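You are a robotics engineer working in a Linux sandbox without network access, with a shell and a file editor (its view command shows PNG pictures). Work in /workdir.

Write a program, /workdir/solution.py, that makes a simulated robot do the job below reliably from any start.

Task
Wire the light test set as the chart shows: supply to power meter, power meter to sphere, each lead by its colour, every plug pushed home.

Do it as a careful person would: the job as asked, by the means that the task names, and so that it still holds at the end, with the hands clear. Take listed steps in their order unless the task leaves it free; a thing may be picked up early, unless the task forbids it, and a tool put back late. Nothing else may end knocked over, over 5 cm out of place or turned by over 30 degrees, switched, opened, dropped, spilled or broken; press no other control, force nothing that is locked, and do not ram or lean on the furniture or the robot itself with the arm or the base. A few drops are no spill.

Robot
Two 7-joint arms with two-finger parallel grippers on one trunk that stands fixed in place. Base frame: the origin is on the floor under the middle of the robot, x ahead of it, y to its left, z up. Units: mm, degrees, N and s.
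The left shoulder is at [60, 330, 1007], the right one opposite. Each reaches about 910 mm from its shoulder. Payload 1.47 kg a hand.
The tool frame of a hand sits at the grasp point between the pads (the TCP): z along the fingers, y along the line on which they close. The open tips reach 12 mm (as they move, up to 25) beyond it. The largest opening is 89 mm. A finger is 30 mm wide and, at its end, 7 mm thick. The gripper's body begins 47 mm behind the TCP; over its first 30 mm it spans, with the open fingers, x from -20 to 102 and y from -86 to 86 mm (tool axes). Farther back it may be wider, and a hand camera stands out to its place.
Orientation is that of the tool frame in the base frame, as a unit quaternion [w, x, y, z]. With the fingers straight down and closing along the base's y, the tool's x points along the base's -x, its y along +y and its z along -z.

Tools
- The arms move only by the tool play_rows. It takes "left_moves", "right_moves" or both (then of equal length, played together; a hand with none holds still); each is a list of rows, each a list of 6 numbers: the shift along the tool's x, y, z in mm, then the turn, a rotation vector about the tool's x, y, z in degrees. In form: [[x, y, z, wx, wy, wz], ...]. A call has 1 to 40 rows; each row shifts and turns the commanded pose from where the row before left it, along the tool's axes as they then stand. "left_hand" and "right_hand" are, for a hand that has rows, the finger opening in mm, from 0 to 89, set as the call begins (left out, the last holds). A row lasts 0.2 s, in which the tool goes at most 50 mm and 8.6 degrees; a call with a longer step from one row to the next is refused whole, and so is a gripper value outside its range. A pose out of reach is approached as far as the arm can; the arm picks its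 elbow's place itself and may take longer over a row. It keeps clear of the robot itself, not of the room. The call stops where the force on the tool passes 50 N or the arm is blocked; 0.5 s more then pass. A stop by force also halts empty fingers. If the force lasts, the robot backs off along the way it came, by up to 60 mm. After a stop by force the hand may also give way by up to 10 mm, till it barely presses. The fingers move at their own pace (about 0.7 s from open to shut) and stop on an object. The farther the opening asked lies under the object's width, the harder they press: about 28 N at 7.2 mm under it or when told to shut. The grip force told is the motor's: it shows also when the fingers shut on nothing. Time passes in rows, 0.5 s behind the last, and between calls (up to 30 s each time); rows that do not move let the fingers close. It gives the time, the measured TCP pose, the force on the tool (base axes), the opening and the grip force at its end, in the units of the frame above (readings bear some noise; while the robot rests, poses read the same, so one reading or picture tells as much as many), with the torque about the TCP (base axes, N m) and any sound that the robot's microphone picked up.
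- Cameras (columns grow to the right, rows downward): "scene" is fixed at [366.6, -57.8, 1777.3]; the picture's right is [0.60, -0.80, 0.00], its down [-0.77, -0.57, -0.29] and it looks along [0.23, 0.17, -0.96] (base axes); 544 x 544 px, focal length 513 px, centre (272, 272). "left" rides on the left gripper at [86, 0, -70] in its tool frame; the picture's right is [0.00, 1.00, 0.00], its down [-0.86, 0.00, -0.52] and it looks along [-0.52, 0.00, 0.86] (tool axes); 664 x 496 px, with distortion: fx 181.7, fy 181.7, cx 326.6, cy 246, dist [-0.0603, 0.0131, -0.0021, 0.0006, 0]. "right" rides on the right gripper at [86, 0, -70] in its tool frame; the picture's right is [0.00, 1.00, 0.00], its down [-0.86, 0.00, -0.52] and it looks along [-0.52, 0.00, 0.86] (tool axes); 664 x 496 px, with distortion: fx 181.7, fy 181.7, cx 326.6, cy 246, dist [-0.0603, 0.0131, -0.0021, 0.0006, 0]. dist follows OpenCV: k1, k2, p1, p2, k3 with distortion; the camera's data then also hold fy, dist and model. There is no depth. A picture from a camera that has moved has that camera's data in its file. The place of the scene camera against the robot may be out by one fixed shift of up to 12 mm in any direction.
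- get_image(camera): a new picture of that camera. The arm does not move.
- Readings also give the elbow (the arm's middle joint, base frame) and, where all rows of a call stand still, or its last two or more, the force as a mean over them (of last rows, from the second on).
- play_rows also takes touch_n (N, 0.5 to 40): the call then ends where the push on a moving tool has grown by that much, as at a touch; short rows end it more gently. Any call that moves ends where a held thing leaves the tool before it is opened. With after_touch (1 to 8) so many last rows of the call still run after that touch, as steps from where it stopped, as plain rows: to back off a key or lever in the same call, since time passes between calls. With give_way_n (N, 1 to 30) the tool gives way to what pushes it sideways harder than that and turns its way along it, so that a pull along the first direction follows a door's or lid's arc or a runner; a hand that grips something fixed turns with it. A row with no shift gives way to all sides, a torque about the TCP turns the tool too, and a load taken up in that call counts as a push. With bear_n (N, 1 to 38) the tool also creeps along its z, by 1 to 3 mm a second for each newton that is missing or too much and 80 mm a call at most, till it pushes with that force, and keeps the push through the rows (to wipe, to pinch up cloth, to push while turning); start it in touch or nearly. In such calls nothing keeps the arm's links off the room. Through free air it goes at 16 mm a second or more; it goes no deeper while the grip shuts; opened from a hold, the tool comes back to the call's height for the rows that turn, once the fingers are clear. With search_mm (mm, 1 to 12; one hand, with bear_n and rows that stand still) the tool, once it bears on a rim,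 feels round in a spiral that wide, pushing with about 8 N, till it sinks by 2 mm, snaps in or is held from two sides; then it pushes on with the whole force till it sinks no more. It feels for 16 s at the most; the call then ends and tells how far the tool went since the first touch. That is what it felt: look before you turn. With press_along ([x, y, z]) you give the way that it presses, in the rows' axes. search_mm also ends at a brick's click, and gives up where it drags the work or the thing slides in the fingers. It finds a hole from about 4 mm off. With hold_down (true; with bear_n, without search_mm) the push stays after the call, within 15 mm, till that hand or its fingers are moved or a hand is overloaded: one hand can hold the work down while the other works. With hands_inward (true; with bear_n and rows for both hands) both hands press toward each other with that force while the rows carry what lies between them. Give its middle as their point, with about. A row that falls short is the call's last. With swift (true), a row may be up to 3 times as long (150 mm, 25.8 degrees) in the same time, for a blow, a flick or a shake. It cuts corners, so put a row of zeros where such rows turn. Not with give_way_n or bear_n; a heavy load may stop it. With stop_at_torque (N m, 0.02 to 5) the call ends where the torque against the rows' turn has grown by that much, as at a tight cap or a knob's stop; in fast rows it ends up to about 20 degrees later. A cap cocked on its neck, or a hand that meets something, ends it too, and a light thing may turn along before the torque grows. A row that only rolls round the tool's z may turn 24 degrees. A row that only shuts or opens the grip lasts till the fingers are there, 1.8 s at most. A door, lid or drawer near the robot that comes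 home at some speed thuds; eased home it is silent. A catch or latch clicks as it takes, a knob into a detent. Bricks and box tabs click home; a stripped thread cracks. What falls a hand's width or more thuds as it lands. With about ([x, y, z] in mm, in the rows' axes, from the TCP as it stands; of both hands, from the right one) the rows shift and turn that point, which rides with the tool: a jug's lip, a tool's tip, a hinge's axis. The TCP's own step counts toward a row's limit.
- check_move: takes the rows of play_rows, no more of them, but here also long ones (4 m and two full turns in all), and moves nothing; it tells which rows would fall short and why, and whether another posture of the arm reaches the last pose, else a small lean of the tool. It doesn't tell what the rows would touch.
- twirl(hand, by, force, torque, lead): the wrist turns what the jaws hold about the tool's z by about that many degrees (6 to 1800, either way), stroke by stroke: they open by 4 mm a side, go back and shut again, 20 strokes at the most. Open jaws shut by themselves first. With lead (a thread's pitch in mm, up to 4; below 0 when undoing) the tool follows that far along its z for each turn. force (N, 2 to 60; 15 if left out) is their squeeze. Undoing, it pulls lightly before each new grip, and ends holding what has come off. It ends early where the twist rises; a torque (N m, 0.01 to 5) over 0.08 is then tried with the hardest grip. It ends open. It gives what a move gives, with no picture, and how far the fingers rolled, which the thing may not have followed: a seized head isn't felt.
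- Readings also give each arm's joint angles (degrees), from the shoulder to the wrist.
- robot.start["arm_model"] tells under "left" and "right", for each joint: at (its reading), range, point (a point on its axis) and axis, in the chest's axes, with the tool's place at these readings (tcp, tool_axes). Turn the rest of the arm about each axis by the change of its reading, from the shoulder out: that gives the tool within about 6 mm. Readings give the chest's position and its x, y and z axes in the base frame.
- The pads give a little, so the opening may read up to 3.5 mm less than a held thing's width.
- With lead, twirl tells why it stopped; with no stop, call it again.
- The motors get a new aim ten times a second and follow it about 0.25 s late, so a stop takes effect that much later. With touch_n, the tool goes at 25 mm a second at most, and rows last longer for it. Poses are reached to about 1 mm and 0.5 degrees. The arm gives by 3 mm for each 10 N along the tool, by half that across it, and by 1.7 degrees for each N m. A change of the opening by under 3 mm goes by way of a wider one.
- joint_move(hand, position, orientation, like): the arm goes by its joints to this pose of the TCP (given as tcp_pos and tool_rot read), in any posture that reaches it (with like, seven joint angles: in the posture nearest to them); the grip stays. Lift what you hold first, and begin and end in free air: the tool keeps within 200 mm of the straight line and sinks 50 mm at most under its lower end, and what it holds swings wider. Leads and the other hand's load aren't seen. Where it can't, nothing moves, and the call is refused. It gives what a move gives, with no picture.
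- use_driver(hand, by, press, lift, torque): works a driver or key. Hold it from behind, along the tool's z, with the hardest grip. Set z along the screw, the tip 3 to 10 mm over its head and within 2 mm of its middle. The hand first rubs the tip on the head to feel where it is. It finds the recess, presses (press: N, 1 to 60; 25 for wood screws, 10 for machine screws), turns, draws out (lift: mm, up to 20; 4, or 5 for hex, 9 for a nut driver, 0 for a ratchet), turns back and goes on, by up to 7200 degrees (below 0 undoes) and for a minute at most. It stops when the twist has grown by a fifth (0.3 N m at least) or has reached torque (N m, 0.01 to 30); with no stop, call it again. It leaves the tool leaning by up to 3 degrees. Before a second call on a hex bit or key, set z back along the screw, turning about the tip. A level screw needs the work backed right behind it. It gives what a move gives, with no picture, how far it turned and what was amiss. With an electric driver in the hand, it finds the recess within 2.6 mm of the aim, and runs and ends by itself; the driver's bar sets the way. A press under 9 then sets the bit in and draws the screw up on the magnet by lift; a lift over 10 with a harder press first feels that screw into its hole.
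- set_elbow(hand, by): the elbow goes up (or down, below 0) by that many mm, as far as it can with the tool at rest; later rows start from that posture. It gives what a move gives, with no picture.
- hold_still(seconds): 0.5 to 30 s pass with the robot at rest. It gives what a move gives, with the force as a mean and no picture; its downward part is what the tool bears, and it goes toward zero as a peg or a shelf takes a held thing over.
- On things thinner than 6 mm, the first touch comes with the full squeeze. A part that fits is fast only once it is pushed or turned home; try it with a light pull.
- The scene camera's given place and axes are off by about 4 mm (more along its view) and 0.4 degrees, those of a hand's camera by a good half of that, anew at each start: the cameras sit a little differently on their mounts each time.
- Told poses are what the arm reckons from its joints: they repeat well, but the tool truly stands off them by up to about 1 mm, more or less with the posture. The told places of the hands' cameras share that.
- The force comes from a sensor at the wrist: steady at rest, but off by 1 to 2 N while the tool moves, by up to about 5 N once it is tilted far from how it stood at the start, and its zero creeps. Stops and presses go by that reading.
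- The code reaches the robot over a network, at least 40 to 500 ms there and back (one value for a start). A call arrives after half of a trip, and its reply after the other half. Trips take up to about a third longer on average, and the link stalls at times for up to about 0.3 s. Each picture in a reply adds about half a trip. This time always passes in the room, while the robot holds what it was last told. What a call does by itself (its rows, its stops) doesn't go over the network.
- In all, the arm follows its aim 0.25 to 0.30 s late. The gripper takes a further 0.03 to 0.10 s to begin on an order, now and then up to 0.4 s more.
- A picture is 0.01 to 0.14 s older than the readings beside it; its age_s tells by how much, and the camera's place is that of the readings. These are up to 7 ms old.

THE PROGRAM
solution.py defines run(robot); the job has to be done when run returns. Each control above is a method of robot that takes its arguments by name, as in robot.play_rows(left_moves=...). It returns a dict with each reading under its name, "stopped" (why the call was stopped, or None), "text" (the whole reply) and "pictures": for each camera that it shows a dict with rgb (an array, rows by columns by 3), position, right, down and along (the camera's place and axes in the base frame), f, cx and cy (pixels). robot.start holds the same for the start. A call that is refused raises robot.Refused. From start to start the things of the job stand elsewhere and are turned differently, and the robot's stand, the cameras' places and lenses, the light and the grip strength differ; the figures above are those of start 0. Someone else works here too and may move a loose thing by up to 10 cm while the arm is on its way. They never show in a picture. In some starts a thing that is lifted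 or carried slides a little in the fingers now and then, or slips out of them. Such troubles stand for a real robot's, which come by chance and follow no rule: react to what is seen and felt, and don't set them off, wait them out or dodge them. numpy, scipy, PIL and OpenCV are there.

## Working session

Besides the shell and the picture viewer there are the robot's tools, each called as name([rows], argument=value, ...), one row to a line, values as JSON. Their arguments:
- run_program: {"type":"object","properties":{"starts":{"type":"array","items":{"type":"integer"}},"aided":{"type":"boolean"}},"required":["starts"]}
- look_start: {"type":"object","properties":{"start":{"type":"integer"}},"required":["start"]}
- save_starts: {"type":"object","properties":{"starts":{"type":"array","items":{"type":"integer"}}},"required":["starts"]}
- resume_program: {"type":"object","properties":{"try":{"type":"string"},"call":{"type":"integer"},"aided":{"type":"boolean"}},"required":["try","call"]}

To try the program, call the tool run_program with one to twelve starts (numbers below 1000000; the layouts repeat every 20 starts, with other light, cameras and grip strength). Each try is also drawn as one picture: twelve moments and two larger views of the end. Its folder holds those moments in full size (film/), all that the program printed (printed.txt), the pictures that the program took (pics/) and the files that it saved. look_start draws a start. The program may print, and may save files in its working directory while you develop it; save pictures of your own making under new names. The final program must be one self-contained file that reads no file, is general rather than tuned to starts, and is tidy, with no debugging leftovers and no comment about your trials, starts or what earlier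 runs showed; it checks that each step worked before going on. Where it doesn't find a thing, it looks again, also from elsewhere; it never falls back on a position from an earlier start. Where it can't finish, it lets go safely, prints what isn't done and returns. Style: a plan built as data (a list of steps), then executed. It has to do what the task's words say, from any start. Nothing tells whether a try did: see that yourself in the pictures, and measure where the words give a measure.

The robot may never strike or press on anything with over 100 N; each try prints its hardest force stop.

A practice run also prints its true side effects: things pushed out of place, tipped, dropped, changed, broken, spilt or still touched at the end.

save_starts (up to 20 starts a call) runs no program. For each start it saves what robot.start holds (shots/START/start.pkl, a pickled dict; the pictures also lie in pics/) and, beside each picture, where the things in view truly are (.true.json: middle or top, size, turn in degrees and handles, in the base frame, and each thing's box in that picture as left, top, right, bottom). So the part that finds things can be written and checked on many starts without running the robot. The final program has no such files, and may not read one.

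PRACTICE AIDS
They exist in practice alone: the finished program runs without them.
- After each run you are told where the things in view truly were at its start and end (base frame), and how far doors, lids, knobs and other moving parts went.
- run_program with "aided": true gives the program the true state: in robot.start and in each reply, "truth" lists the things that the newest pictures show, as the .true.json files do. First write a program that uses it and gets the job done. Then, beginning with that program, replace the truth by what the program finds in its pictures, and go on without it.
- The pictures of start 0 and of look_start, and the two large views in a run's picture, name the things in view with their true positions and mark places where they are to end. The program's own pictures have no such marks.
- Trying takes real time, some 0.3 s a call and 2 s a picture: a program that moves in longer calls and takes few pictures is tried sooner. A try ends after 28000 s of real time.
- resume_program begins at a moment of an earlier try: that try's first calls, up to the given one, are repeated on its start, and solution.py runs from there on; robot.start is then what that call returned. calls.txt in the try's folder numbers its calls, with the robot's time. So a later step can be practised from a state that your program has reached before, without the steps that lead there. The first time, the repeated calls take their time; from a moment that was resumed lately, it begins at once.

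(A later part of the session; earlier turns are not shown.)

```bash
cd /workdir/dev && cat p4_job.py
```

```text
# ---------------------------------------------------------------------- grasps

CARRY = 60.0        # a plug is carried this far over the bench, above all cables
LOOKOUT = 160.0     # the TCP's height over the bench between plugs
STANDOFF = 50.0     # from the pin's tip to the socket, while lining up
FEW = 10            # so many points of a grasp's room may seem taken by noise

# Points on the outside of the gripper, its camera and the wrist, in the tool's axes.
HAND_OUTLINE = np.array([(x, y * side, z) for side in (-1, 0, 1) for x, y, z in (
    (-15, 22, 25), (15, 22, 25), (-18, 45, -25), (18, 45, -25), (-20, 58, -50), (20, 58, -50),
    (-38, 50, -80), (38, 50, -80), (-62, 35, -85), (-62, 35, -120), (-45, 45, -160), (45, 45, -160),
    (-45, 45, -220), (45, 45, -220), (102, 22, -52), (115, 22, -80), (100, 22, -100))], float)


def box_points(thing, radius, start, end, half_width, low):
    """Points of a box round a lying thing of this radius: along its axis, to its sides, and over the bench."""
    grid = np.meshgrid(np.arange(start, end, 1.5), np.linspace(-half_width, half_width, round(half_width / 0.75) + 1),
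                       np.arange(low, SOCKET_HEIGHT + 5.0, 3.0) - radius)
    return thing.centre + np.stack(grid, axis=-1).reshape(-1, 3) @ [thing.axis, heading(thing.yaw + 90), UP]


@dataclass(frozen=True)
class Grasp:
    """A way to hold a plug, or a stretch of its cable, from above."""
    kind: str
    opening: float
    tilt: float
    along: float                    # the pads' middle on the plug's axis
    clearance: float                # the fingertips' height over the bench
    radius: float = PLUG_RADIUS     # of what is held
    turn: float = 0.0               # the hand's heading less the plug's

    def pose(self, plug):
        """Where the hand is when it holds a plug at this place."""
        tilt = np.radians(self.tilt)
        depth = FINGER_END + (self.clearance - self.radius + FINGER_HALF_WIDTH * np.sin(tilt)) / np.cos(tilt)
        pose = Pose(plug.centre + self.along * plug.axis, plug.yaw + self.turn, self.tilt)
        return pose.moved(-depth * pose.frame[:, 2])

    def room(self, plug):
        """Points of the room that the fingers need."""
        return box_points(plug, self.radius, self.along - FINGER_HALF_WIDTH - 1.0, self.along + FINGER_HALF_WIDTH + 1.0,
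                          self.opening / 2 + FINGER_THICKNESS, 10.0 if self.kind == "light" else 2.0)


# Holds firm enough to push a plug home, best first.
FIRM_GRASPS = [Grasp("firm", opening, tilt, along, 1.2)
               for along, tilt, opening in product((-5.0, -12.0), (10.0, 15.0), (26.0, 21.0, 18.0))]
# Holds that pass over cables on the bench, good for laying a plug down elsewhere.
LIGHT_GRASPS = [Grasp("light", opening, tilt, along, 4.8)
                for along, tilt, opening in product((-5.0, -14.0, 6.0), (4.0, 14.0), (26.0, 20.0))]
# A hold on the cable, for towing a plug out from under others.
CABLE_GRASP = Grasp("cable", 17.0, 2.0, 0.0, 0.5, CABLE_RADIUS)


@dataclass
class Move:
    """A grasp on a plug or a stretch of cable, where to bring it, and how much speaks against that."""
    grasp: Grasp
    thing: Plug
    goal: Plug
    cost: float
    back: float = 0.0    # how far it is drawn back on the bench before it is lifted

    @property
    def grip(self):
        return self.grasp.pose(self.thing)

    @property
    def route(self):
        """The hand's way from the grip to the goal."""
        start, end = self.grip.moved(-self.back * self.thing.axis), self.grasp.pose(self.goal)
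        top = start.position[2] + (3.0 if self.grasp.kind == "cable" else CARRY)
        return [self.grip.moved(2.0 * UP), start.moved(2.0 * UP), start.at_height(top), end.at_height(top), end]


# --------------------------------------------------------------------- the job

PUSH = 18.0         # N, as are the next two
HARD_PUSH = 26.0
SNAG = 7.0          # a pull that tells of a cable drawn taut
EASY = 20.0         # a move that costs less is made without looking for others
BLOCKED = 1e5       # the cost of a move that cannot be made
MOST_SLIDE = 3.0    # a plug that sits farther off in the fingers is taken anew


class Job:
    """What is known of the test set, and the steps that wire it."""

    def __init__(self, robot):
        self.robot = robot
        self.arms = [Arm(robot, "left"), Arm(robot, "right")]
        self.arm = self.arms[0]    # the one at work; the other rests
        self.panel = None
        self.bench = None          # its height
        self.touches = []          # the heights at which the fingers have felt it
        self.wired = set()         # sockets whose plugs are home
        self.doubtful = set()      # sockets in which a plug may stand without being home
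        self.last_seen = {}        # colour: where its loose plugs were
        self.setbacks = Counter()  # by socket
        self.tried = []            # the moves so far
        self.socket = None         # the one being worked for
        self.grasp = None          # how something is being held

    # Getting about

    def use(self, arm):
        if arm is not self.arm:
            self.arm.rest()
            self.arm = arm

    def arms_for(self, y):
        """Both arms, the better one for work at this place across the bench first."""
        return sorted(self.arms, key=lambda arm: -y * arm.outward - 140.0 * (arm is self.arm))

    def is_clear(self, route):
        """Whether the hand keeps off the instruments all along the route."""
        poses = route[:1] + [pose for a, b in zip(route, route[1:]) for pose in a.steps_to(b, 20.0, 10.0)]
        points = np.concatenate([pose.position + HAND_OUTLINE @ pose.frame.T for pose in poses])
        sphere = (self.panel.socket("sphere N") + self.panel.socket("sphere L")) / 2
        sphere = sphere + SPHERE_DEPTH * self.panel.inward + (SPHERE_HEIGHT - SOCKET_HEIGHT) * UP
        off_cases = np.maximum(self.panel.gap(points), points[:, 2] - self.bench - CASE_HEIGHT)
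        return min(off_cases.min(), np.linalg.norm(points - sphere, axis=1).min() - SPHERE_RADIUS) > 4.0

    def lookout(self, pose):
        """A high pose near this one, from which the hand can go anywhere."""
        back = max(0.0, 60.0 + 60.0 * min(abs(pose.yaw) / 90.0, 1.0) - self.panel.gap(pose.position))
        return pose.at_height(self.bench + LOOKOUT).moved(-back * self.panel.inward)

    def in_socket(self, socket, gap=BODY_END - PIN_END):
        """The socket's plug in line with it, with this gap before the pin; pushed home if none is given."""
        centre = self.panel.socket(socket) - (gap + PIN_END) * self.panel.inward
        return Plug(SOCKET_COLOUR[socket], centre, self.panel.yaw)

    def look_down(self, y, gap, height=LOOKOUT, tilt=5.0):
        """A view of the bench with the TCP at this place across it and this far from the panel."""
        self.use(self.arms_for(y)[0])
        place = self.panel.first + (self.panel.first[1] - y) * self.panel.right - gap * self.panel.inward
        self.arm.travel(Pose(place, self.panel.yaw, tilt).at_height(self.bench + height), opening=26.0)
        view = self.arm.look()
        view.keep_to_bench(self.panel, self.bench)
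        return view

    def look_at(self, place):
        """A close view from as straight above the place as the instruments allow."""
        return self.look_down(place[1], max(self.panel.gap(place) - 75.0, 42.0), height=115.0, tilt=2.0)

    # Finding things

    def get_ready(self):
        """Put both arms at rest and sight each camera in on its own fingertips."""
        for arm in sorted(self.arms, key=lambda arm: -arm.position[1] * arm.outward):
            arm.rest()
            arm.set_fingers(89.0)
            for shift in ([-50, 40 * arm.outward, -60], [80, -120 * arm.outward, 0], [-30, 80 * arm.outward, 60]):
                error = find_mount_error(arm.look(), arm.position, arm.frame, arm.width)
                if error is not None:
                    arm.mount_error = arm.frame.T @ error
                    break
                arm.go(arm.pose.moved(np.array(shift, float)))

    def find_sockets(self):
        for x, y, z in ((470, 150, 950), (430, 100, 920), (450, 240, 980)):
            views = []
            for arm in self.arms[::-1]:
                arm.go(Pose(np.array([x, y * arm.outward, z], float), 0.0, 30.0), opening=89.0)
                views.append(arm.look())
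                arm.rest()
            self.panel = find_panel(views)
            if self.panel is not None:
                self.bench = self.panel.first[2] - SOCKET_HEIGHT
                return
        raise Setback("the row of sockets is not to be seen")

    def loose_plugs(self, view, colour):
        return find_plugs(view, colour, self.bench, [self.in_socket(socket, -12.0) for socket in SOCKET_ROW])

    def locate(self, empty):
        """The loose plugs for these sockets, and the views taken; looks along the bench if need be."""
        wanted = Counter(SOCKET_COLOUR[socket] for socket in empty)
        y = np.mean([self.last_seen.get(SOCKET_COLOUR[socket], self.panel.socket(socket))[1] for socket in empty])
        found, views = {colour: [] for colour in wanted}, []
        for aside, gap in product((0, -110, 110, -300, 300), (60, 170)):
            count = sum(len(plugs) for plugs in found.values())
            if count == len(empty) or (count and len(views) >= 2):
                break
            views.append(self.look_down(np.clip(y + aside, -480, 480), gap))
            for colour in wanted:
                found[colour] = distinct(found[colour] + self.loose_plugs(views[-1], colour))[:wanted[colour]]
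        for colour, plugs in found.items():
            if plugs:
                self.last_seen[colour] = np.mean([plug.centre for plug in plugs], axis=0)
        return [plug for plugs in found.values() for plug in plugs], views

    def look_again(self, plug):
        """The plug as a close view shows it, and that view."""
        view = self.look_at(plug.centre)
        seen = [other for other in self.loose_plugs(view, plug.colour) + [fit_plug(view, plug)]
                if np.linalg.norm(other.centre - plug.centre) < 20]
        best = min(seen, key=lambda other: other.misfit, default=None)
        if best is None or best.misfit > 0.45:
            raise Setback(f"the {plug.colour} plug is no longer where it was seen")
        return (best if best.misfit < plug.misfit + 0.08 else plug), view

    def unseen(self, sockets, gap):
        """Those of the sockets that show no plug of their colour, looked at from up to three places."""
        y = np.mean([self.panel.socket(socket)[1] for socket in sockets])
        for aside in (0.0, 70.0, -70.0):
            if sockets:
                view = self.look_down(y + aside, 60.0)
                sockets = [socket for socket in sockets if not shows_plug(view, self.in_socket(socket, gap))]
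        return sockets

    # Choosing what to do

    def crowding(self, views, room, thing):
        """How much of other leads there is in this room round the thing. Cables arch up only near the sockets."""
        gap, offset = self.panel.gap(room), (room - self.panel.first) @ self.panel.right
        if any(((gap < 55.0) & (np.abs(offset - SOCKET_ROW[socket]) < PLUG_RADIUS)).any() for socket in self.wired):
            return BLOCKED
        arch = np.maximum(SOCKET_HEIGHT + 5.0 - (gap - 90.0) / 3.0, 17.0)
        return 3.0 * max(in_the_way(views, room[room[:, 2] < self.bench + arch][None], thing) - FEW, 0)

    def pair_up(self, plugs, empty):
        """Each plug with its socket, so that no lead crosses itself."""
        for colour in CHROMA:
            sockets = [socket for socket in empty if SOCKET_COLOUR[socket] == colour]
            ends = sorted((plug for plug in plugs if plug.colour == colour), key=lambda plug: -plug.centre[1])
            if len(ends) == 1:
                sockets.sort(key=lambda socket: np.linalg.norm(self.panel.socket(socket) - ends[0].centre))
            yield from zip(ends, sockets)

    def covers(self, socket, plugs):
        """How many of the plugs will lie under the cable that arches out of this socket."""
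        lead = [self.in_socket(other, 140.0).centre for other in SOCKET_ROW
                if SOCKET_COLOUR[other] == SOCKET_COLOUR[socket]]
        bend = self.in_socket(socket, 90.0).centre
        cable = np.concatenate([np.linspace(self.in_socket(socket, 0.0).centre, bend),
                                np.linspace(bend, np.mean(lead, axis=0))])
        return sum(np.linalg.norm((cable - plug.centre)[:, :2], axis=1).min() < 30.0 for plug in plugs)

    def traps(self, views, plug, socket):
        """Where the plug's cable runs under a finished lead of the other stage that it would hook on its way."""
        stage = next(stage for stage in STAGES if socket in stage)
        colours = {SOCKET_COLOUR[other] for other in self.wired.difference(stage)}
        return [place for view, colour in product(views, colours)
                if crossing(view, view.shares[colour], plug.centre, self.in_socket(socket, STANDOFF).centre)
                for place in underpasses(view, plug, colour)]

    def lower_lead(self, plugs):
        """The colour of the lead that passes under the other nearest to the panel; None if the two do not cross."""
        view = self.look_down(np.mean([plug.centre[1] for plug in plugs]), 160.0)
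        crossings = [(self.panel.gap(place), plug.colour) for plug, other in product(plugs, plugs)
                     if plug.colour != other.colour for place in underpasses(view, plug, other.colour)]
        return min(crossings, default=(0.0, None))[1]

    def choose_plug(self, plugs, empty, views):
        """The next plug and its socket.

        One lead is done at a time: the upper one first, or the two would wind round each other. Its harder
        plug goes first, while the lead is slack, but a trapped one last: by then it can be towed out sideways.
        """
        pairs = list(self.pair_up(plugs, empty))
        lower = self.lower_lead(plugs) if empty in STAGES else None
        hemmed_in = {socket: self.crowding(views, FIRM_GRASPS[2].room(plug), plug) > 0 for plug, socket in pairs}
        trapped = {socket for plug, socket in pairs if self.traps(views, plug, socket)}

        def drawback(pair):
            plug, socket = pair
            lead = [other for other in SOCKET_ROW if SOCKET_COLOUR[other] == plug.colour]
            twins = [other for other in plugs if other.colour == plug.colour and other is not plug]
            strangers = [other for other in plugs if other.colour != plug.colour]
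            for_lead = (5 * (plug.colour == lower) - 6 * len(self.wired.intersection(lead))
                        - 3 * bool(trapped.intersection(lead))
                        + sum(self.covers(other, strangers) + hemmed_in.get(other, 0) for other in lead))
            for_plug = (100.0 * self.covers(socket, twins) - 200.0 * hemmed_in[socket] + 400.0 * (socket in trapped)
< truncated lines 278-309 >
... move
            out_of_reach.add(like)
        return None

    def draw_back(self, grasp, plug, views):
        """How far the plug has to be drawn back to get its front out from under other cables."""
        start = grasp.along + FINGER_HALF_WIDTH
        front = box_points(plug, PLUG_RADIUS, start, PIN_END + 2.0, PLUG_RADIUS, 11.0)
        return PIN_END + 15.0 - start if self.crowding(views, front, plug) else 0.0

    def firm_moves(self, plug, views):
        """Moves that bring the plug right before its socket."""
        goal = self.in_socket(self.socket, STANDOFF)
        return [Move(grasp, plug, goal, rank + 3.0 * self.crowding(views, grasp.room(plug), plug),
                     self.draw_back(grasp, plug, views)) for rank, grasp in enumerate(FIRM_GRASPS)]

    def free_places(self, plug, views):
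        """Bare spots on the mat for the plug, the handiest for its socket first."""
        wish = self.in_socket(self.socket, 100.0).centre
        wish[2] = plug.centre[2]
        points = sheet((wish + plug.centre) / 2, self.panel.right, self.panel.inward, 300, 200, 2.0)
        bare = np.max([view.sample(view.mat, points) + plug.masked(view, points) for view in views], axis=0) > 0.5
        taken = np.max([view.sample(view.others(plug.colour), points) for view in views], axis=0) > 0.4
        room = ndimage.uniform_filter((bare & ~taken).astype(float), (37, 27))
        gap, moved = self.panel.gap(points), np.linalg.norm(points - plug.centre, axis=2)
        cost = 3000 * (1 - room) + np.linalg.norm(points - wish, axis=2) + 0.5 * moved
        cost[(gap < 80) | (gap > 200) | (moved < 25)] = np.inf
        for _ in range(3):
            place, _ = best_place(points, -cost)
            cost[np.linalg.norm(points - place, axis=2) < 60] = np.inf
            yield place + 12.0 * UP

    def light_moves(self, plug, views):
        """Moves that lay the plug, held either way round, on a bare spot with its pin towards the panel."""
        moves, places = [], list(self.free_places(plug, views))
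        for grasp in LIGHT_GRASPS:
            cost, back = 80.0 + 2.0 * self.crowding(views, grasp.room(plug), plug), self.draw_back(grasp, plug, views)
            moves += [Move(replace(grasp, turn=turn), plug, Plug(plug.colour, place, part * plug.yaw), cost, back)
                      for part, turn, place in product((0.0, 0.5), (0, 180, -180), places)]
        return moves

    def cable_moves(self, plug, views, traps):
        """Moves that tow the plug, by a bare stretch of its cable, past the traps to where it lies free."""
        view, path = views[-1], trace_cable(views[-1], plug, 150.0)
        last = max((k for k, trap in product(range(len(path)), traps)
                    if np.linalg.norm((path[k].centre - trap)[:2]) < PIN_END), default=1)
        level = lambda thing, radius: replace(thing, centre=np.array([*thing.centre[:2], self.bench + radius]))
        spots = [level(spot, PLUG_RADIUS) for spot in path[last + 1:] if 70.0 < self.panel.gap(spot.centre) < 250.0]
        if not spots:
            return []
        spot = min(spots, key=lambda spot: self.crowding(views, FIRM_GRASPS[1].room(spot), spot))
        pull = np.linalg.norm(spot.centre - plug.centre) + 10.0
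        anchors = [self.in_socket(socket, -SLEEVE_END - BODY_END).centre for socket in self.wired
                   if SOCKET_COLOUR[socket] == plug.colour]
        moves = []
        for k in range(2, len(path) - 1, 2):
            grip = level(replace(path[k], yaw=wrap(np.mean([near.yaw for near in path[k - 1:k + 2]]))), CABLE_RADIUS)
            goal = replace(grip, centre=grip.centre - pull * grip.axis + 3.0 * UP)
            slack = CABLE_LENGTH - 50.0 - 6.0 * k
            taut = sum(max(np.linalg.norm(goal.centre - anchor) - slack, 0.0) for anchor in anchors)
            cost = (120.0 + 2.0 * k + self.crowding(views, CABLE_GRASP.room(grip), grip) + 5.0 * taut
                    + 6.0 * crossing(view, view.others(plug.colour), grip.centre, goal.centre))
            moves += [Move(replace(CABLE_GRASP, turn=turn), grip, goal, cost)
                      for turn in (0, 180, -180) if abs(grip.yaw + turn) < 120]
        return moves

    def choose_move(self, plug, views):
        """What to do with this plug; where it is hemmed in, look from the side and along its cable first."""
        traps = self.traps(views, plug, self.socket)
        move = self.first_possible(move for move in self.firm_moves(plug, views)
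                                   if self.cost(move) < EASY and not traps)
        if move is None:
            aside = plug.centre - 80.0 * self.arm.outward * self.panel.right
            views = [*views, self.look_at(aside), self.look_at(plug.centre - 75.0 * plug.axis)]
            lifts = [replace(lift, cost=lift.cost + 400.0 * bool(traps))
                     for lift in self.firm_moves(plug, views) + self.light_moves(plug, views)]
            move = self.first_possible(lifts + self.cable_moves(plug, views, traps))
        if move is None:
            raise Setback(f"there is no way to get at the {plug.colour} plug")
        self.tried.append(move)
        return move

    # Handling a lead

    def take(self, move):
        """Feel down to the bench astride the plug or cable, and grip it."""
        arm, grasp, pose = self.arm, move.grasp, move.grip
        arm.go(*self.approach(pose), opening=grasp.opening)
        arm.go(pose.moved(20.0 * UP), pace=20.0, within=1.2, touch_n=SNAG)
        if grasp.kind == "light":
            if arm.feel(pose.position - arm.position) and arm.position[2] > pose.position[2] + 3.0:
                raise Setback("a finger came down on something")
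        else:
            touched = arm.feel(pose.position - arm.position - 16.0 * UP)
            rise = arm.position[2] + grasp.clearance - pose.position[2]
            if not touched or rise > (2.5 if self.touches else 10.0):
                raise Setback("the fingers did not come down on the bench")
            self.touches.append(self.bench + rise)
            self.bench = median_low(self.touches)
            self.panel.first[2] = self.bench + SOCKET_HEIGHT
            arm.shift(pose.position + rise * UP - arm.position)
        self.grasp = grasp
        arm.set_fingers(0.0)
        width = arm.width
        if not -2.5 < width - 2 * grasp.radius < (1.5 if grasp.kind == "firm" else 4.5):
            self.let_go()
            raise Setback(f"the fingers shut to {width:.1f} mm, which is not the width they went for")

    def carry(self, move):
        width = self.arm.width
        self.arm.go(*move.route, pace=20.0, touch_n=SNAG)
        if self.arm.width < width / 2:
            raise Setback(f"the {move.thing.colour} lead has slipped out of the fingers")

    def let_go(self):
        self.arm.set_fingers(self.grasp.opening)
        self.grasp = None

    def put_down(self):
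        """Lay what is held on the bench, away from the panel."""
        arm = self.arm
        if arm.width > CABLE_RADIUS:
            arm.feel(min(self.panel.gap(arm.position) - 85.0, 0.0) * self.panel.inward, SNAG)
            lying = self.grasp.pose(Plug("", (self.bench + self.grasp.radius + 1.0) * UP, 0.0))
            arm.feel((lying.position[2] - arm.position[2]) * UP, SNAG)
        self.let_go()

    def withdraw(self):
        """Lay down what is still held, and draw the hand back from the panel and up."""
        if self.grasp is not None:
            self.put_down()
        arm = self.arm
        if self.panel is None or arm.position[2] > self.bench + LOOKOUT - 50.0:
            return
        for opening in (35.0, 50.0, 65.0, 80.0):
            back = arm.pose.moved(-np.clip(45.0 - self.panel.gap(arm.position), 0.0, 6.0) * self.panel.inward)
            route = [back, back.at_height(self.bench + 110.0), self.lookout(back)]
            if not arm.play(arm.rows_through(route, 30.0, 7.0), touch_n=SNAG):
                return
            # A cable that has caught on a finger drops off when the hand gives way to it.
            way = 30.0 * unit(arm.reading("contact_force") * [1, 1, 0] + self.panel.inward) - 20.0 * UP
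            arm.feel(way - max(60.0 - self.panel.gap(arm.position + way), 0.0) * self.panel.inward, 2 * SNAG)
            arm.set_fingers(opening)
        raise Setback("the hand is caught in a cable")

    def line_up(self):
        """Check the plug in the fingers; tells the hand's pose that puts its pin on the hole."""
        arm, view = self.arm, self.arm.look()
        due = self.in_socket(self.socket, STANDOFF)
        held = replace(due, centre=due.centre + arm.position - self.grasp.pose(due).position)
        slide = find_slide(view, held)
        if slide is None or abs(slide) > MOST_SLIDE:
            raise Setback("the plug does not sit right in the fingers")
        if colour_of(view, held, 8.0, 13.0) != held.colour:
            raise Setback(f"the plug in the fingers is not {held.colour}")
        hole = find_hole(view, self.panel, self.socket)
        if hole is None:
            arm.go(self.grasp.pose(self.in_socket(self.socket, STANDOFF / 2)), pace=15.0)
            hole = find_hole(arm.look(), self.panel, self.socket)
        aside = 0.0 if hole is None else (hole - self.panel.socket(self.socket)) @ self.panel.right
        return self.grasp.pose(self.in_socket(self.socket, 0.0)).moved(aside * self.panel.right)

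    def insert(self):
        """Feel the pin into the hole, push until it snaps, try it with a light pull, and let go."""
        arm, inward = self.arm, self.panel.inward
        arm.go(self.line_up().moved(-9.0 * inward), pace=15.0, within=0.7)
        arm.feel(30.0 * inward)
        self.doubtful.add(self.socket)
        snapped = arm.press(inward, PUSH, search_mm=5.0)
        home = self.grasp.pose(self.in_socket(self.socket)).position
        if not snapped and (home - arm.position) @ inward < 11.0 and arm.width > PLUG_RADIUS:
            snapped = arm.press(inward, HARD_PUSH)
        arm.ease(inward)
        if not snapped:
            arm.shift(-25.0 * inward, pace=2.5)
            arm.sounds.discard("pop")
            raise Setback(f"the plug did not snap into {self.socket}")
        slack = arm.load(inward)
        arm.shift(-2.5 * inward, pace=1.0)
        holds = arm.load(inward) - slack > 1.2
        arm.shift(5.0 * inward, pace=1.5)
        self.let_go()
        if arm.has_heard("pop") or not holds:
            raise Setback(f"the plug does not hold in {self.socket}")
        self.doubtful.remove(self.socket)
        self.wired.add(self.socket)

    def reseat(self):
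        """Grip a plug that stands in its socket, and press it home."""
        grasp, plug = FIRM_GRASPS[0], self.in_socket(self.socket, -8.0)
        self.use(self.arms_for(2 * plug.centre[1])[0])
        arm, pose = self.arm, grasp.pose(plug)
        arm.go(*self.approach(pose), pose.moved(25.0 * UP), opening=grasp.opening)
        arm.feel(pose.position - arm.position)
        arm.set_fingers(0.0)
        gripped = arm.width > PLUG_RADIUS
        if gripped:
            arm.press(self.panel.inward, HARD_PUSH)
            arm.ease(self.panel.inward)
        arm.set_fingers(grasp.opening)
        if not gripped:
            raise Setback(f"the fingers found no plug in {self.socket}")
        self.wired.add(self.socket)

    def advance(self, empty):
        """Bring one loose plug home, or else to where it can be taken better."""
        for socket in sorted(self.doubtful.intersection(empty)):
            self.doubtful.remove(socket)
            if not self.unseen([socket], -10.0):
                self.socket = socket
                return self.reseat()
        plugs, views = self.locate(empty)
        if not plugs:
            raise Setback("no loose plug is to be seen")
        plug, self.socket = self.choose_plug(plugs, empty, views)
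        plug, view = self.look_again(plug)
        move = self.choose_move(plug, [*views, view])
        self.take(move)
        self.carry(move)
        if move.grasp.kind == "firm":
            self.insert()

    def still_empty(self, stages):
        """The sockets without a plug in the first stage that has any. A pop puts all plugs in doubt."""
        if any([arm.has_heard("pop") for arm in self.arms]):
            self.doubtful |= self.wired
            self.wired.clear()
        empty = ([socket for socket in stage if socket not in self.wired] for stage in stages)
        return next(filter(None, empty), [])

    def connect(self, stages):
        """Take on the next plug of these stages; tells whether there was one."""
        self.withdraw()
        empty = self.still_empty(stages)
        if empty:
            self.advance(empty)
        return bool(empty)

    def inspect(self, stages):
        """Look at the sockets of these stages; any that does not show its plug counts as empty again."""
        for sockets in stages[::-1]:
            lost = self.unseen(sockets, BODY_END - PIN_END)
            self.wired.difference_update(lost)
            self.doubtful.update(lost)

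    def clear_away(self):
        self.withdraw()
        self.arm.rest()

    def recover(self):
        """Let go and clear the hands after a setback; tells whether that worked."""
        for _ in range(3):
            with suppress(Setback, self.robot.Refused):
                self.clear_away()
                return True
        return False


# -------------------------------------------------------------------- the plan

@dataclass
class Step:
    """A step of the plan. Its action is repeated after a setback, and while it tells of more to do."""
    name: str
    action: Callable
    arguments: tuple = ()
    rounds: int = 3

    def carry_out(self, job):
        """Tells whether the step is done."""
        for _ in range(self.rounds):
            try:
                if not self.action(job, *self.arguments):
                    return True
            except (Setback, job.robot.Refused) as setback:
                print(f"Setback: {setback}.")
                job.setbacks[job.socket] += 1
                if not job.recover():
                    break
        return False


PLAN = [
    Step("get the hands ready", Job.get_ready),
    Step("find the sockets", Job.find_sockets),
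    Step("wire the supply to the power meter", Job.connect, (STAGES[:1],), rounds=30),
    Step("look those leads over", Job.inspect, (STAGES[:1],)),
    Step("wire the power meter to the sphere", Job.connect, (STAGES,), rounds=30),
    Step("look all leads over", Job.inspect, (STAGES,)),
    Step("see to any plug that has come loose", Job.connect, (STAGES,), rounds=15),
    Step("clear the hands", Job.clear_away),
]


def run(robot):
    job = Job(robot)
    for number, step in enumerate(PLAN):
        if not step.carry_out(job):
            job.recover()
            print(f"Not done: {'; '.join(left.name for left in PLAN[number:])}.")
            return
    print("All four leads are wired as the chart shows.")
```

```bash
cd /workdir/dev && sed -n 275,312p p4_job.py; cat p3_arms.py
```

```text
                        - 3 * bool(trapped.intersection(lead))
                        + sum(self.covers(other, strangers) + hemmed_in.get(other, 0) for other in lead))
            for_plug = (100.0 * self.covers(socket, twins) - 200.0 * hemmed_in[socket] + 400.0 * (socket in trapped)
                        + sum(0.3 * np.linalg.norm(self.panel.socket(socket) - twin.centre) for twin in twins))
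            return 400.0 * for_lead + for_plug + 300.0 * max(self.setbacks[socket] - 2, 0)

        return min(pairs, key=drawback)

    def approach(self, grip):
        above = grip.moved(CARRY * UP)
        return [self.lookout(above), above]

    def cost(self, move):
        """A move's cost, raised where much the same has been tried before."""
        return move.cost + sum(300.0 * np.exp(-np.linalg.norm(move.grip.position - other.grip.position) / 15.0)
                               for other in self.tried
                               if (other.grasp.kind, other.thing.colour) == (move.grasp.kind, move.thing.colour))

    def first_possible(self, moves):
        """The cheapest of the moves that an arm can carry out, with that arm put to work; None if none."""
        out_of_reach = set()
        for move in sorted(moves, key=self.cost):
            route = [*self.approach(move.grip), move.grip, *move.route]
            like = (move.grasp.tilt, move.grasp.turn, move.goal.yaw, *move.goal.centre)
            if move.cost >= BLOCKED or like in out_of_reach or not self.is_clear(route):
                continue
            if move.grasp.kind == "firm":
                route.append(route[-1].moved((STANDOFF + 26.0) * self.panel.inward))
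            # A wrist turns farther outward than inward, so the heading counts as well as the place.
            middle = (move.thing.centre[1] + move.goal.centre[1]) / 2
            for arm in self.arms_for(middle + np.clip(2 * move.grip.yaw, -200, 200)):
                if all(-70 < pose.yaw * arm.outward < 240 for pose in route):
                    self.use(arm)
                    if arm.reaches(route):
                        return move
            out_of_reach.add(like)
        return None


# ------------------------------------------------------------------------ arms

STILL = [0.0] * 6
REST_PLACE = (400.0, 400.0, 1000.0)    # of the left hand; the right one mirrors it
REST_JOINTS = [-123.0, 48.0, 128.0, 133.0, -36.0, 82.0, -158.0]    # elbow out, so the wrist can turn
ELBOW_SWING = 50.0
GIVE = 0.35    # mm by which a held plug yields for each N


@dataclass
class Pose:
    """A place of the TCP. The fingers point down and lean towards the heading; the camera is behind."""
    position: np.ndarray
    yaw: float = 0.0
    tilt: float = 0.0

    @property
    def frame(self):
        return Rotation.from_euler("yz", [-self.tilt, self.yaw], degrees=True).as_matrix() * [-1, 1, -1]

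    def moved(self, shift):
        return replace(self, position=self.position + shift)

    def at_height(self, z):
        return self.moved((z - self.position[2]) * UP)

    def steps_to(self, goal, shift, turn):
        """Poses on the straight way to the goal, no more than shift and turn apart."""
        way, yaw, tilt = goal.position - self.position, goal.yaw - self.yaw, goal.tilt - self.tilt
        count = int(max(np.linalg.norm(way) / shift, np.hypot(yaw, tilt) / turn)) + 1
        return [Pose(self.position + part * way, self.yaw + part * yaw, self.tilt + part * tilt)
                for part in np.arange(1, count + 1) / count]


class Arm:
    """One arm with its hand and camera."""

    def __init__(self, robot, side):
        self.robot, self.side = robot, side
        self.outward = 1.0 if side == "left" else -1.0
        self.reply = robot.start
        self.mount_error = np.zeros(3)    # of the camera, in the tool's axes
        self.sounds = set()               # heard, and not yet attended to

    def reading(self, name):
        return np.asarray(self.reply[f"{self.side}_{name}"], float)

    @property
    def position(self):
        return self.reading("tcp_pos")

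    @property
    def frame(self):
        return Rotation.from_quat(np.roll(self.reading("tool_rot"), -1)).as_matrix()

    @property
    def pose(self):
        """The measured pose, its heading counted the way the wrist has turned."""
        frame = self.frame
        yaw = np.degrees(np.arctan2(-frame[0, 1], frame[1, 1]))
        middle = 100.0 * self.outward
        return Pose(self.position, middle + wrap(yaw - middle), np.degrees(np.arctan2(-frame[2, 0], -frame[2, 2])))

    @property
    def width(self):
        return float(self.reading("gripper_width"))

    def rows_through(self, route, shift, turn):
        rows, last, frame = [], self.pose, self.frame
        askew = Rotation.from_matrix(frame.T @ last.frame).as_rotvec(degrees=True)
        if np.linalg.norm(askew) > 1.0:
            count = int(np.linalg.norm(askew) / turn) + 1
            rows, frame = [[0, 0, 0, *askew / count]] * count, last.frame
        for goal in route:
            for pose in last.steps_to(goal, shift, turn):
                rows.append([*frame.T @ (pose.position - last.position),
                             *Rotation.from_matrix(frame.T @ pose.frame).as_rotvec(degrees=True)])
                last, frame = pose, pose.frame
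        return rows

    def as_moves(self, rows):
        return {f"{self.side}_moves": [[float(value) for value in row] for row in rows]}

    def play(self, rows, opening=None, **options):
        """Play any number of rows; tells why the arm stopped, if it did."""
        if opening is not None:
            options[f"{self.side}_hand"] = float(opening)
        for start in range(0, len(rows), 40):
            self.reply = self.robot.play_rows(**self.as_moves(rows[start:start + 40]), **options)
            for line in self.reply["text"].splitlines():
                if line.startswith("heard"):
                    self.sounds.update(re.findall(r"\w+", line))
            if self.reply["stopped"]:
                break
        return self.reply["stopped"]

    def has_heard(self, sound):
        """Whether this sound has come since it was last asked for."""
        heard = sound in self.sounds
        self.sounds.discard(sound)
        return heard

    def reaches(self, route):
        rows = self.rows_through(route, 300.0, 60.0)
        return "every row is in reach" in self.robot.check_move(**self.as_moves(rows))["text"]

    def go(self, *route, opening=None, pace=40.0, within=2.5, **options):
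        """Move through free air, and close up on the last pose until it is met."""
        for _ in range(2):
            stopped = self.play(self.rows_through(route, pace, 7.0) + [STILL], opening, **options)
            if stopped:
                raise Setback(f"the {self.side} arm was stopped: {stopped}")
            route = route[-1:]
            miss = np.linalg.norm(route[0].position - self.position)
            if miss < within:
                return
        if miss > 3.0:
            raise Setback(f"the {self.side} arm stays {miss:.0f} mm short of its aim")

    def shift(self, way, pace=5.0, **options):
        """Shift the aim without turning; fit for use in contact."""
        count = int(np.linalg.norm(way) / pace) + 1
        return self.play([[*self.frame.T @ way / count, 0, 0, 0]] * count, **options)

    def feel(self, way, force=3.0):
        """Creep along the way; tells whether something was met."""
        return bool(self.shift(way, pace=1.5, touch_n=force))

    def press(self, direction, force, **options):
        """Bear on in a direction; tells whether something snapped."""
        self.sounds.discard("snap")
        self.play([STILL] * 5, bear_n=force, press_along=(self.frame.T @ direction).tolist(), **options)
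        return self.has_heard("snap")

    def load(self, direction):
        """The force on the hand in this direction."""
        return float(self.reading("contact_force") @ direction)

    def ease(self, direction):
        """Give way along a direction until the hand neither pushes nor pulls."""
        for _ in range(4):
            if abs(self.load(direction)) > 3.0:
                self.shift(GIVE * self.load(direction) * direction, pace=1.5)

    def set_fingers(self, opening):
        self.play([STILL] * 3, opening)

    def look(self):
        picture = self.robot.get_image(camera=self.side)["pictures"][self.side]
        return View(picture, self.frame @ self.mount_error)

    def travel(self, pose, opening):
        """Go to a high pose, and swing the elbow outward again where it has crept up or inward."""
        if not self.reaches([pose]):
            self.rest()
        self.go(pose, opening=opening)
        shoulder = np.asarray(self.robot.start["arm_model"][self.side]["point"][0]) + self.reply["chest position"]
        reach = unit(self.position - 230.0 * self.frame[:, 2] - shoulder)
        up = UP - reach[2] * reach
        elbow = self.reading("elbow") - shoulder
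        high, wide = elbow @ unit(up), elbow @ np.cross(unit(up), reach) * self.outward
        swing = np.degrees(np.arctan2(wide, high))
        if swing < 3.0:
            self.rest()
            self.go(pose)
        elif swing < ELBOW_SWING - 12.0:
            drop = (np.hypot(high, wide) * np.cos(np.radians(ELBOW_SWING)) - high) * np.linalg.norm(up)
            self.reply = self.robot.set_elbow(hand=self.side, by=float(drop))

    def rest(self):
        """Go to the resting place at the side, and take the resting posture there."""
        place = Pose(np.array(REST_PLACE) * [1, self.outward, 1])
        self.play(self.rows_through([place], 40.0, 7.0))
        if np.abs(self.reading("joint angles") - REST_JOINTS).max() > 25:
            self.reply = self.robot.joint_move(
                hand=self.side, position=place.position.tolist(), like=REST_JOINTS,
                orientation=np.roll(Rotation.from_matrix(place.frame).as_quat(), 1).tolist())
        self.go(place)
```

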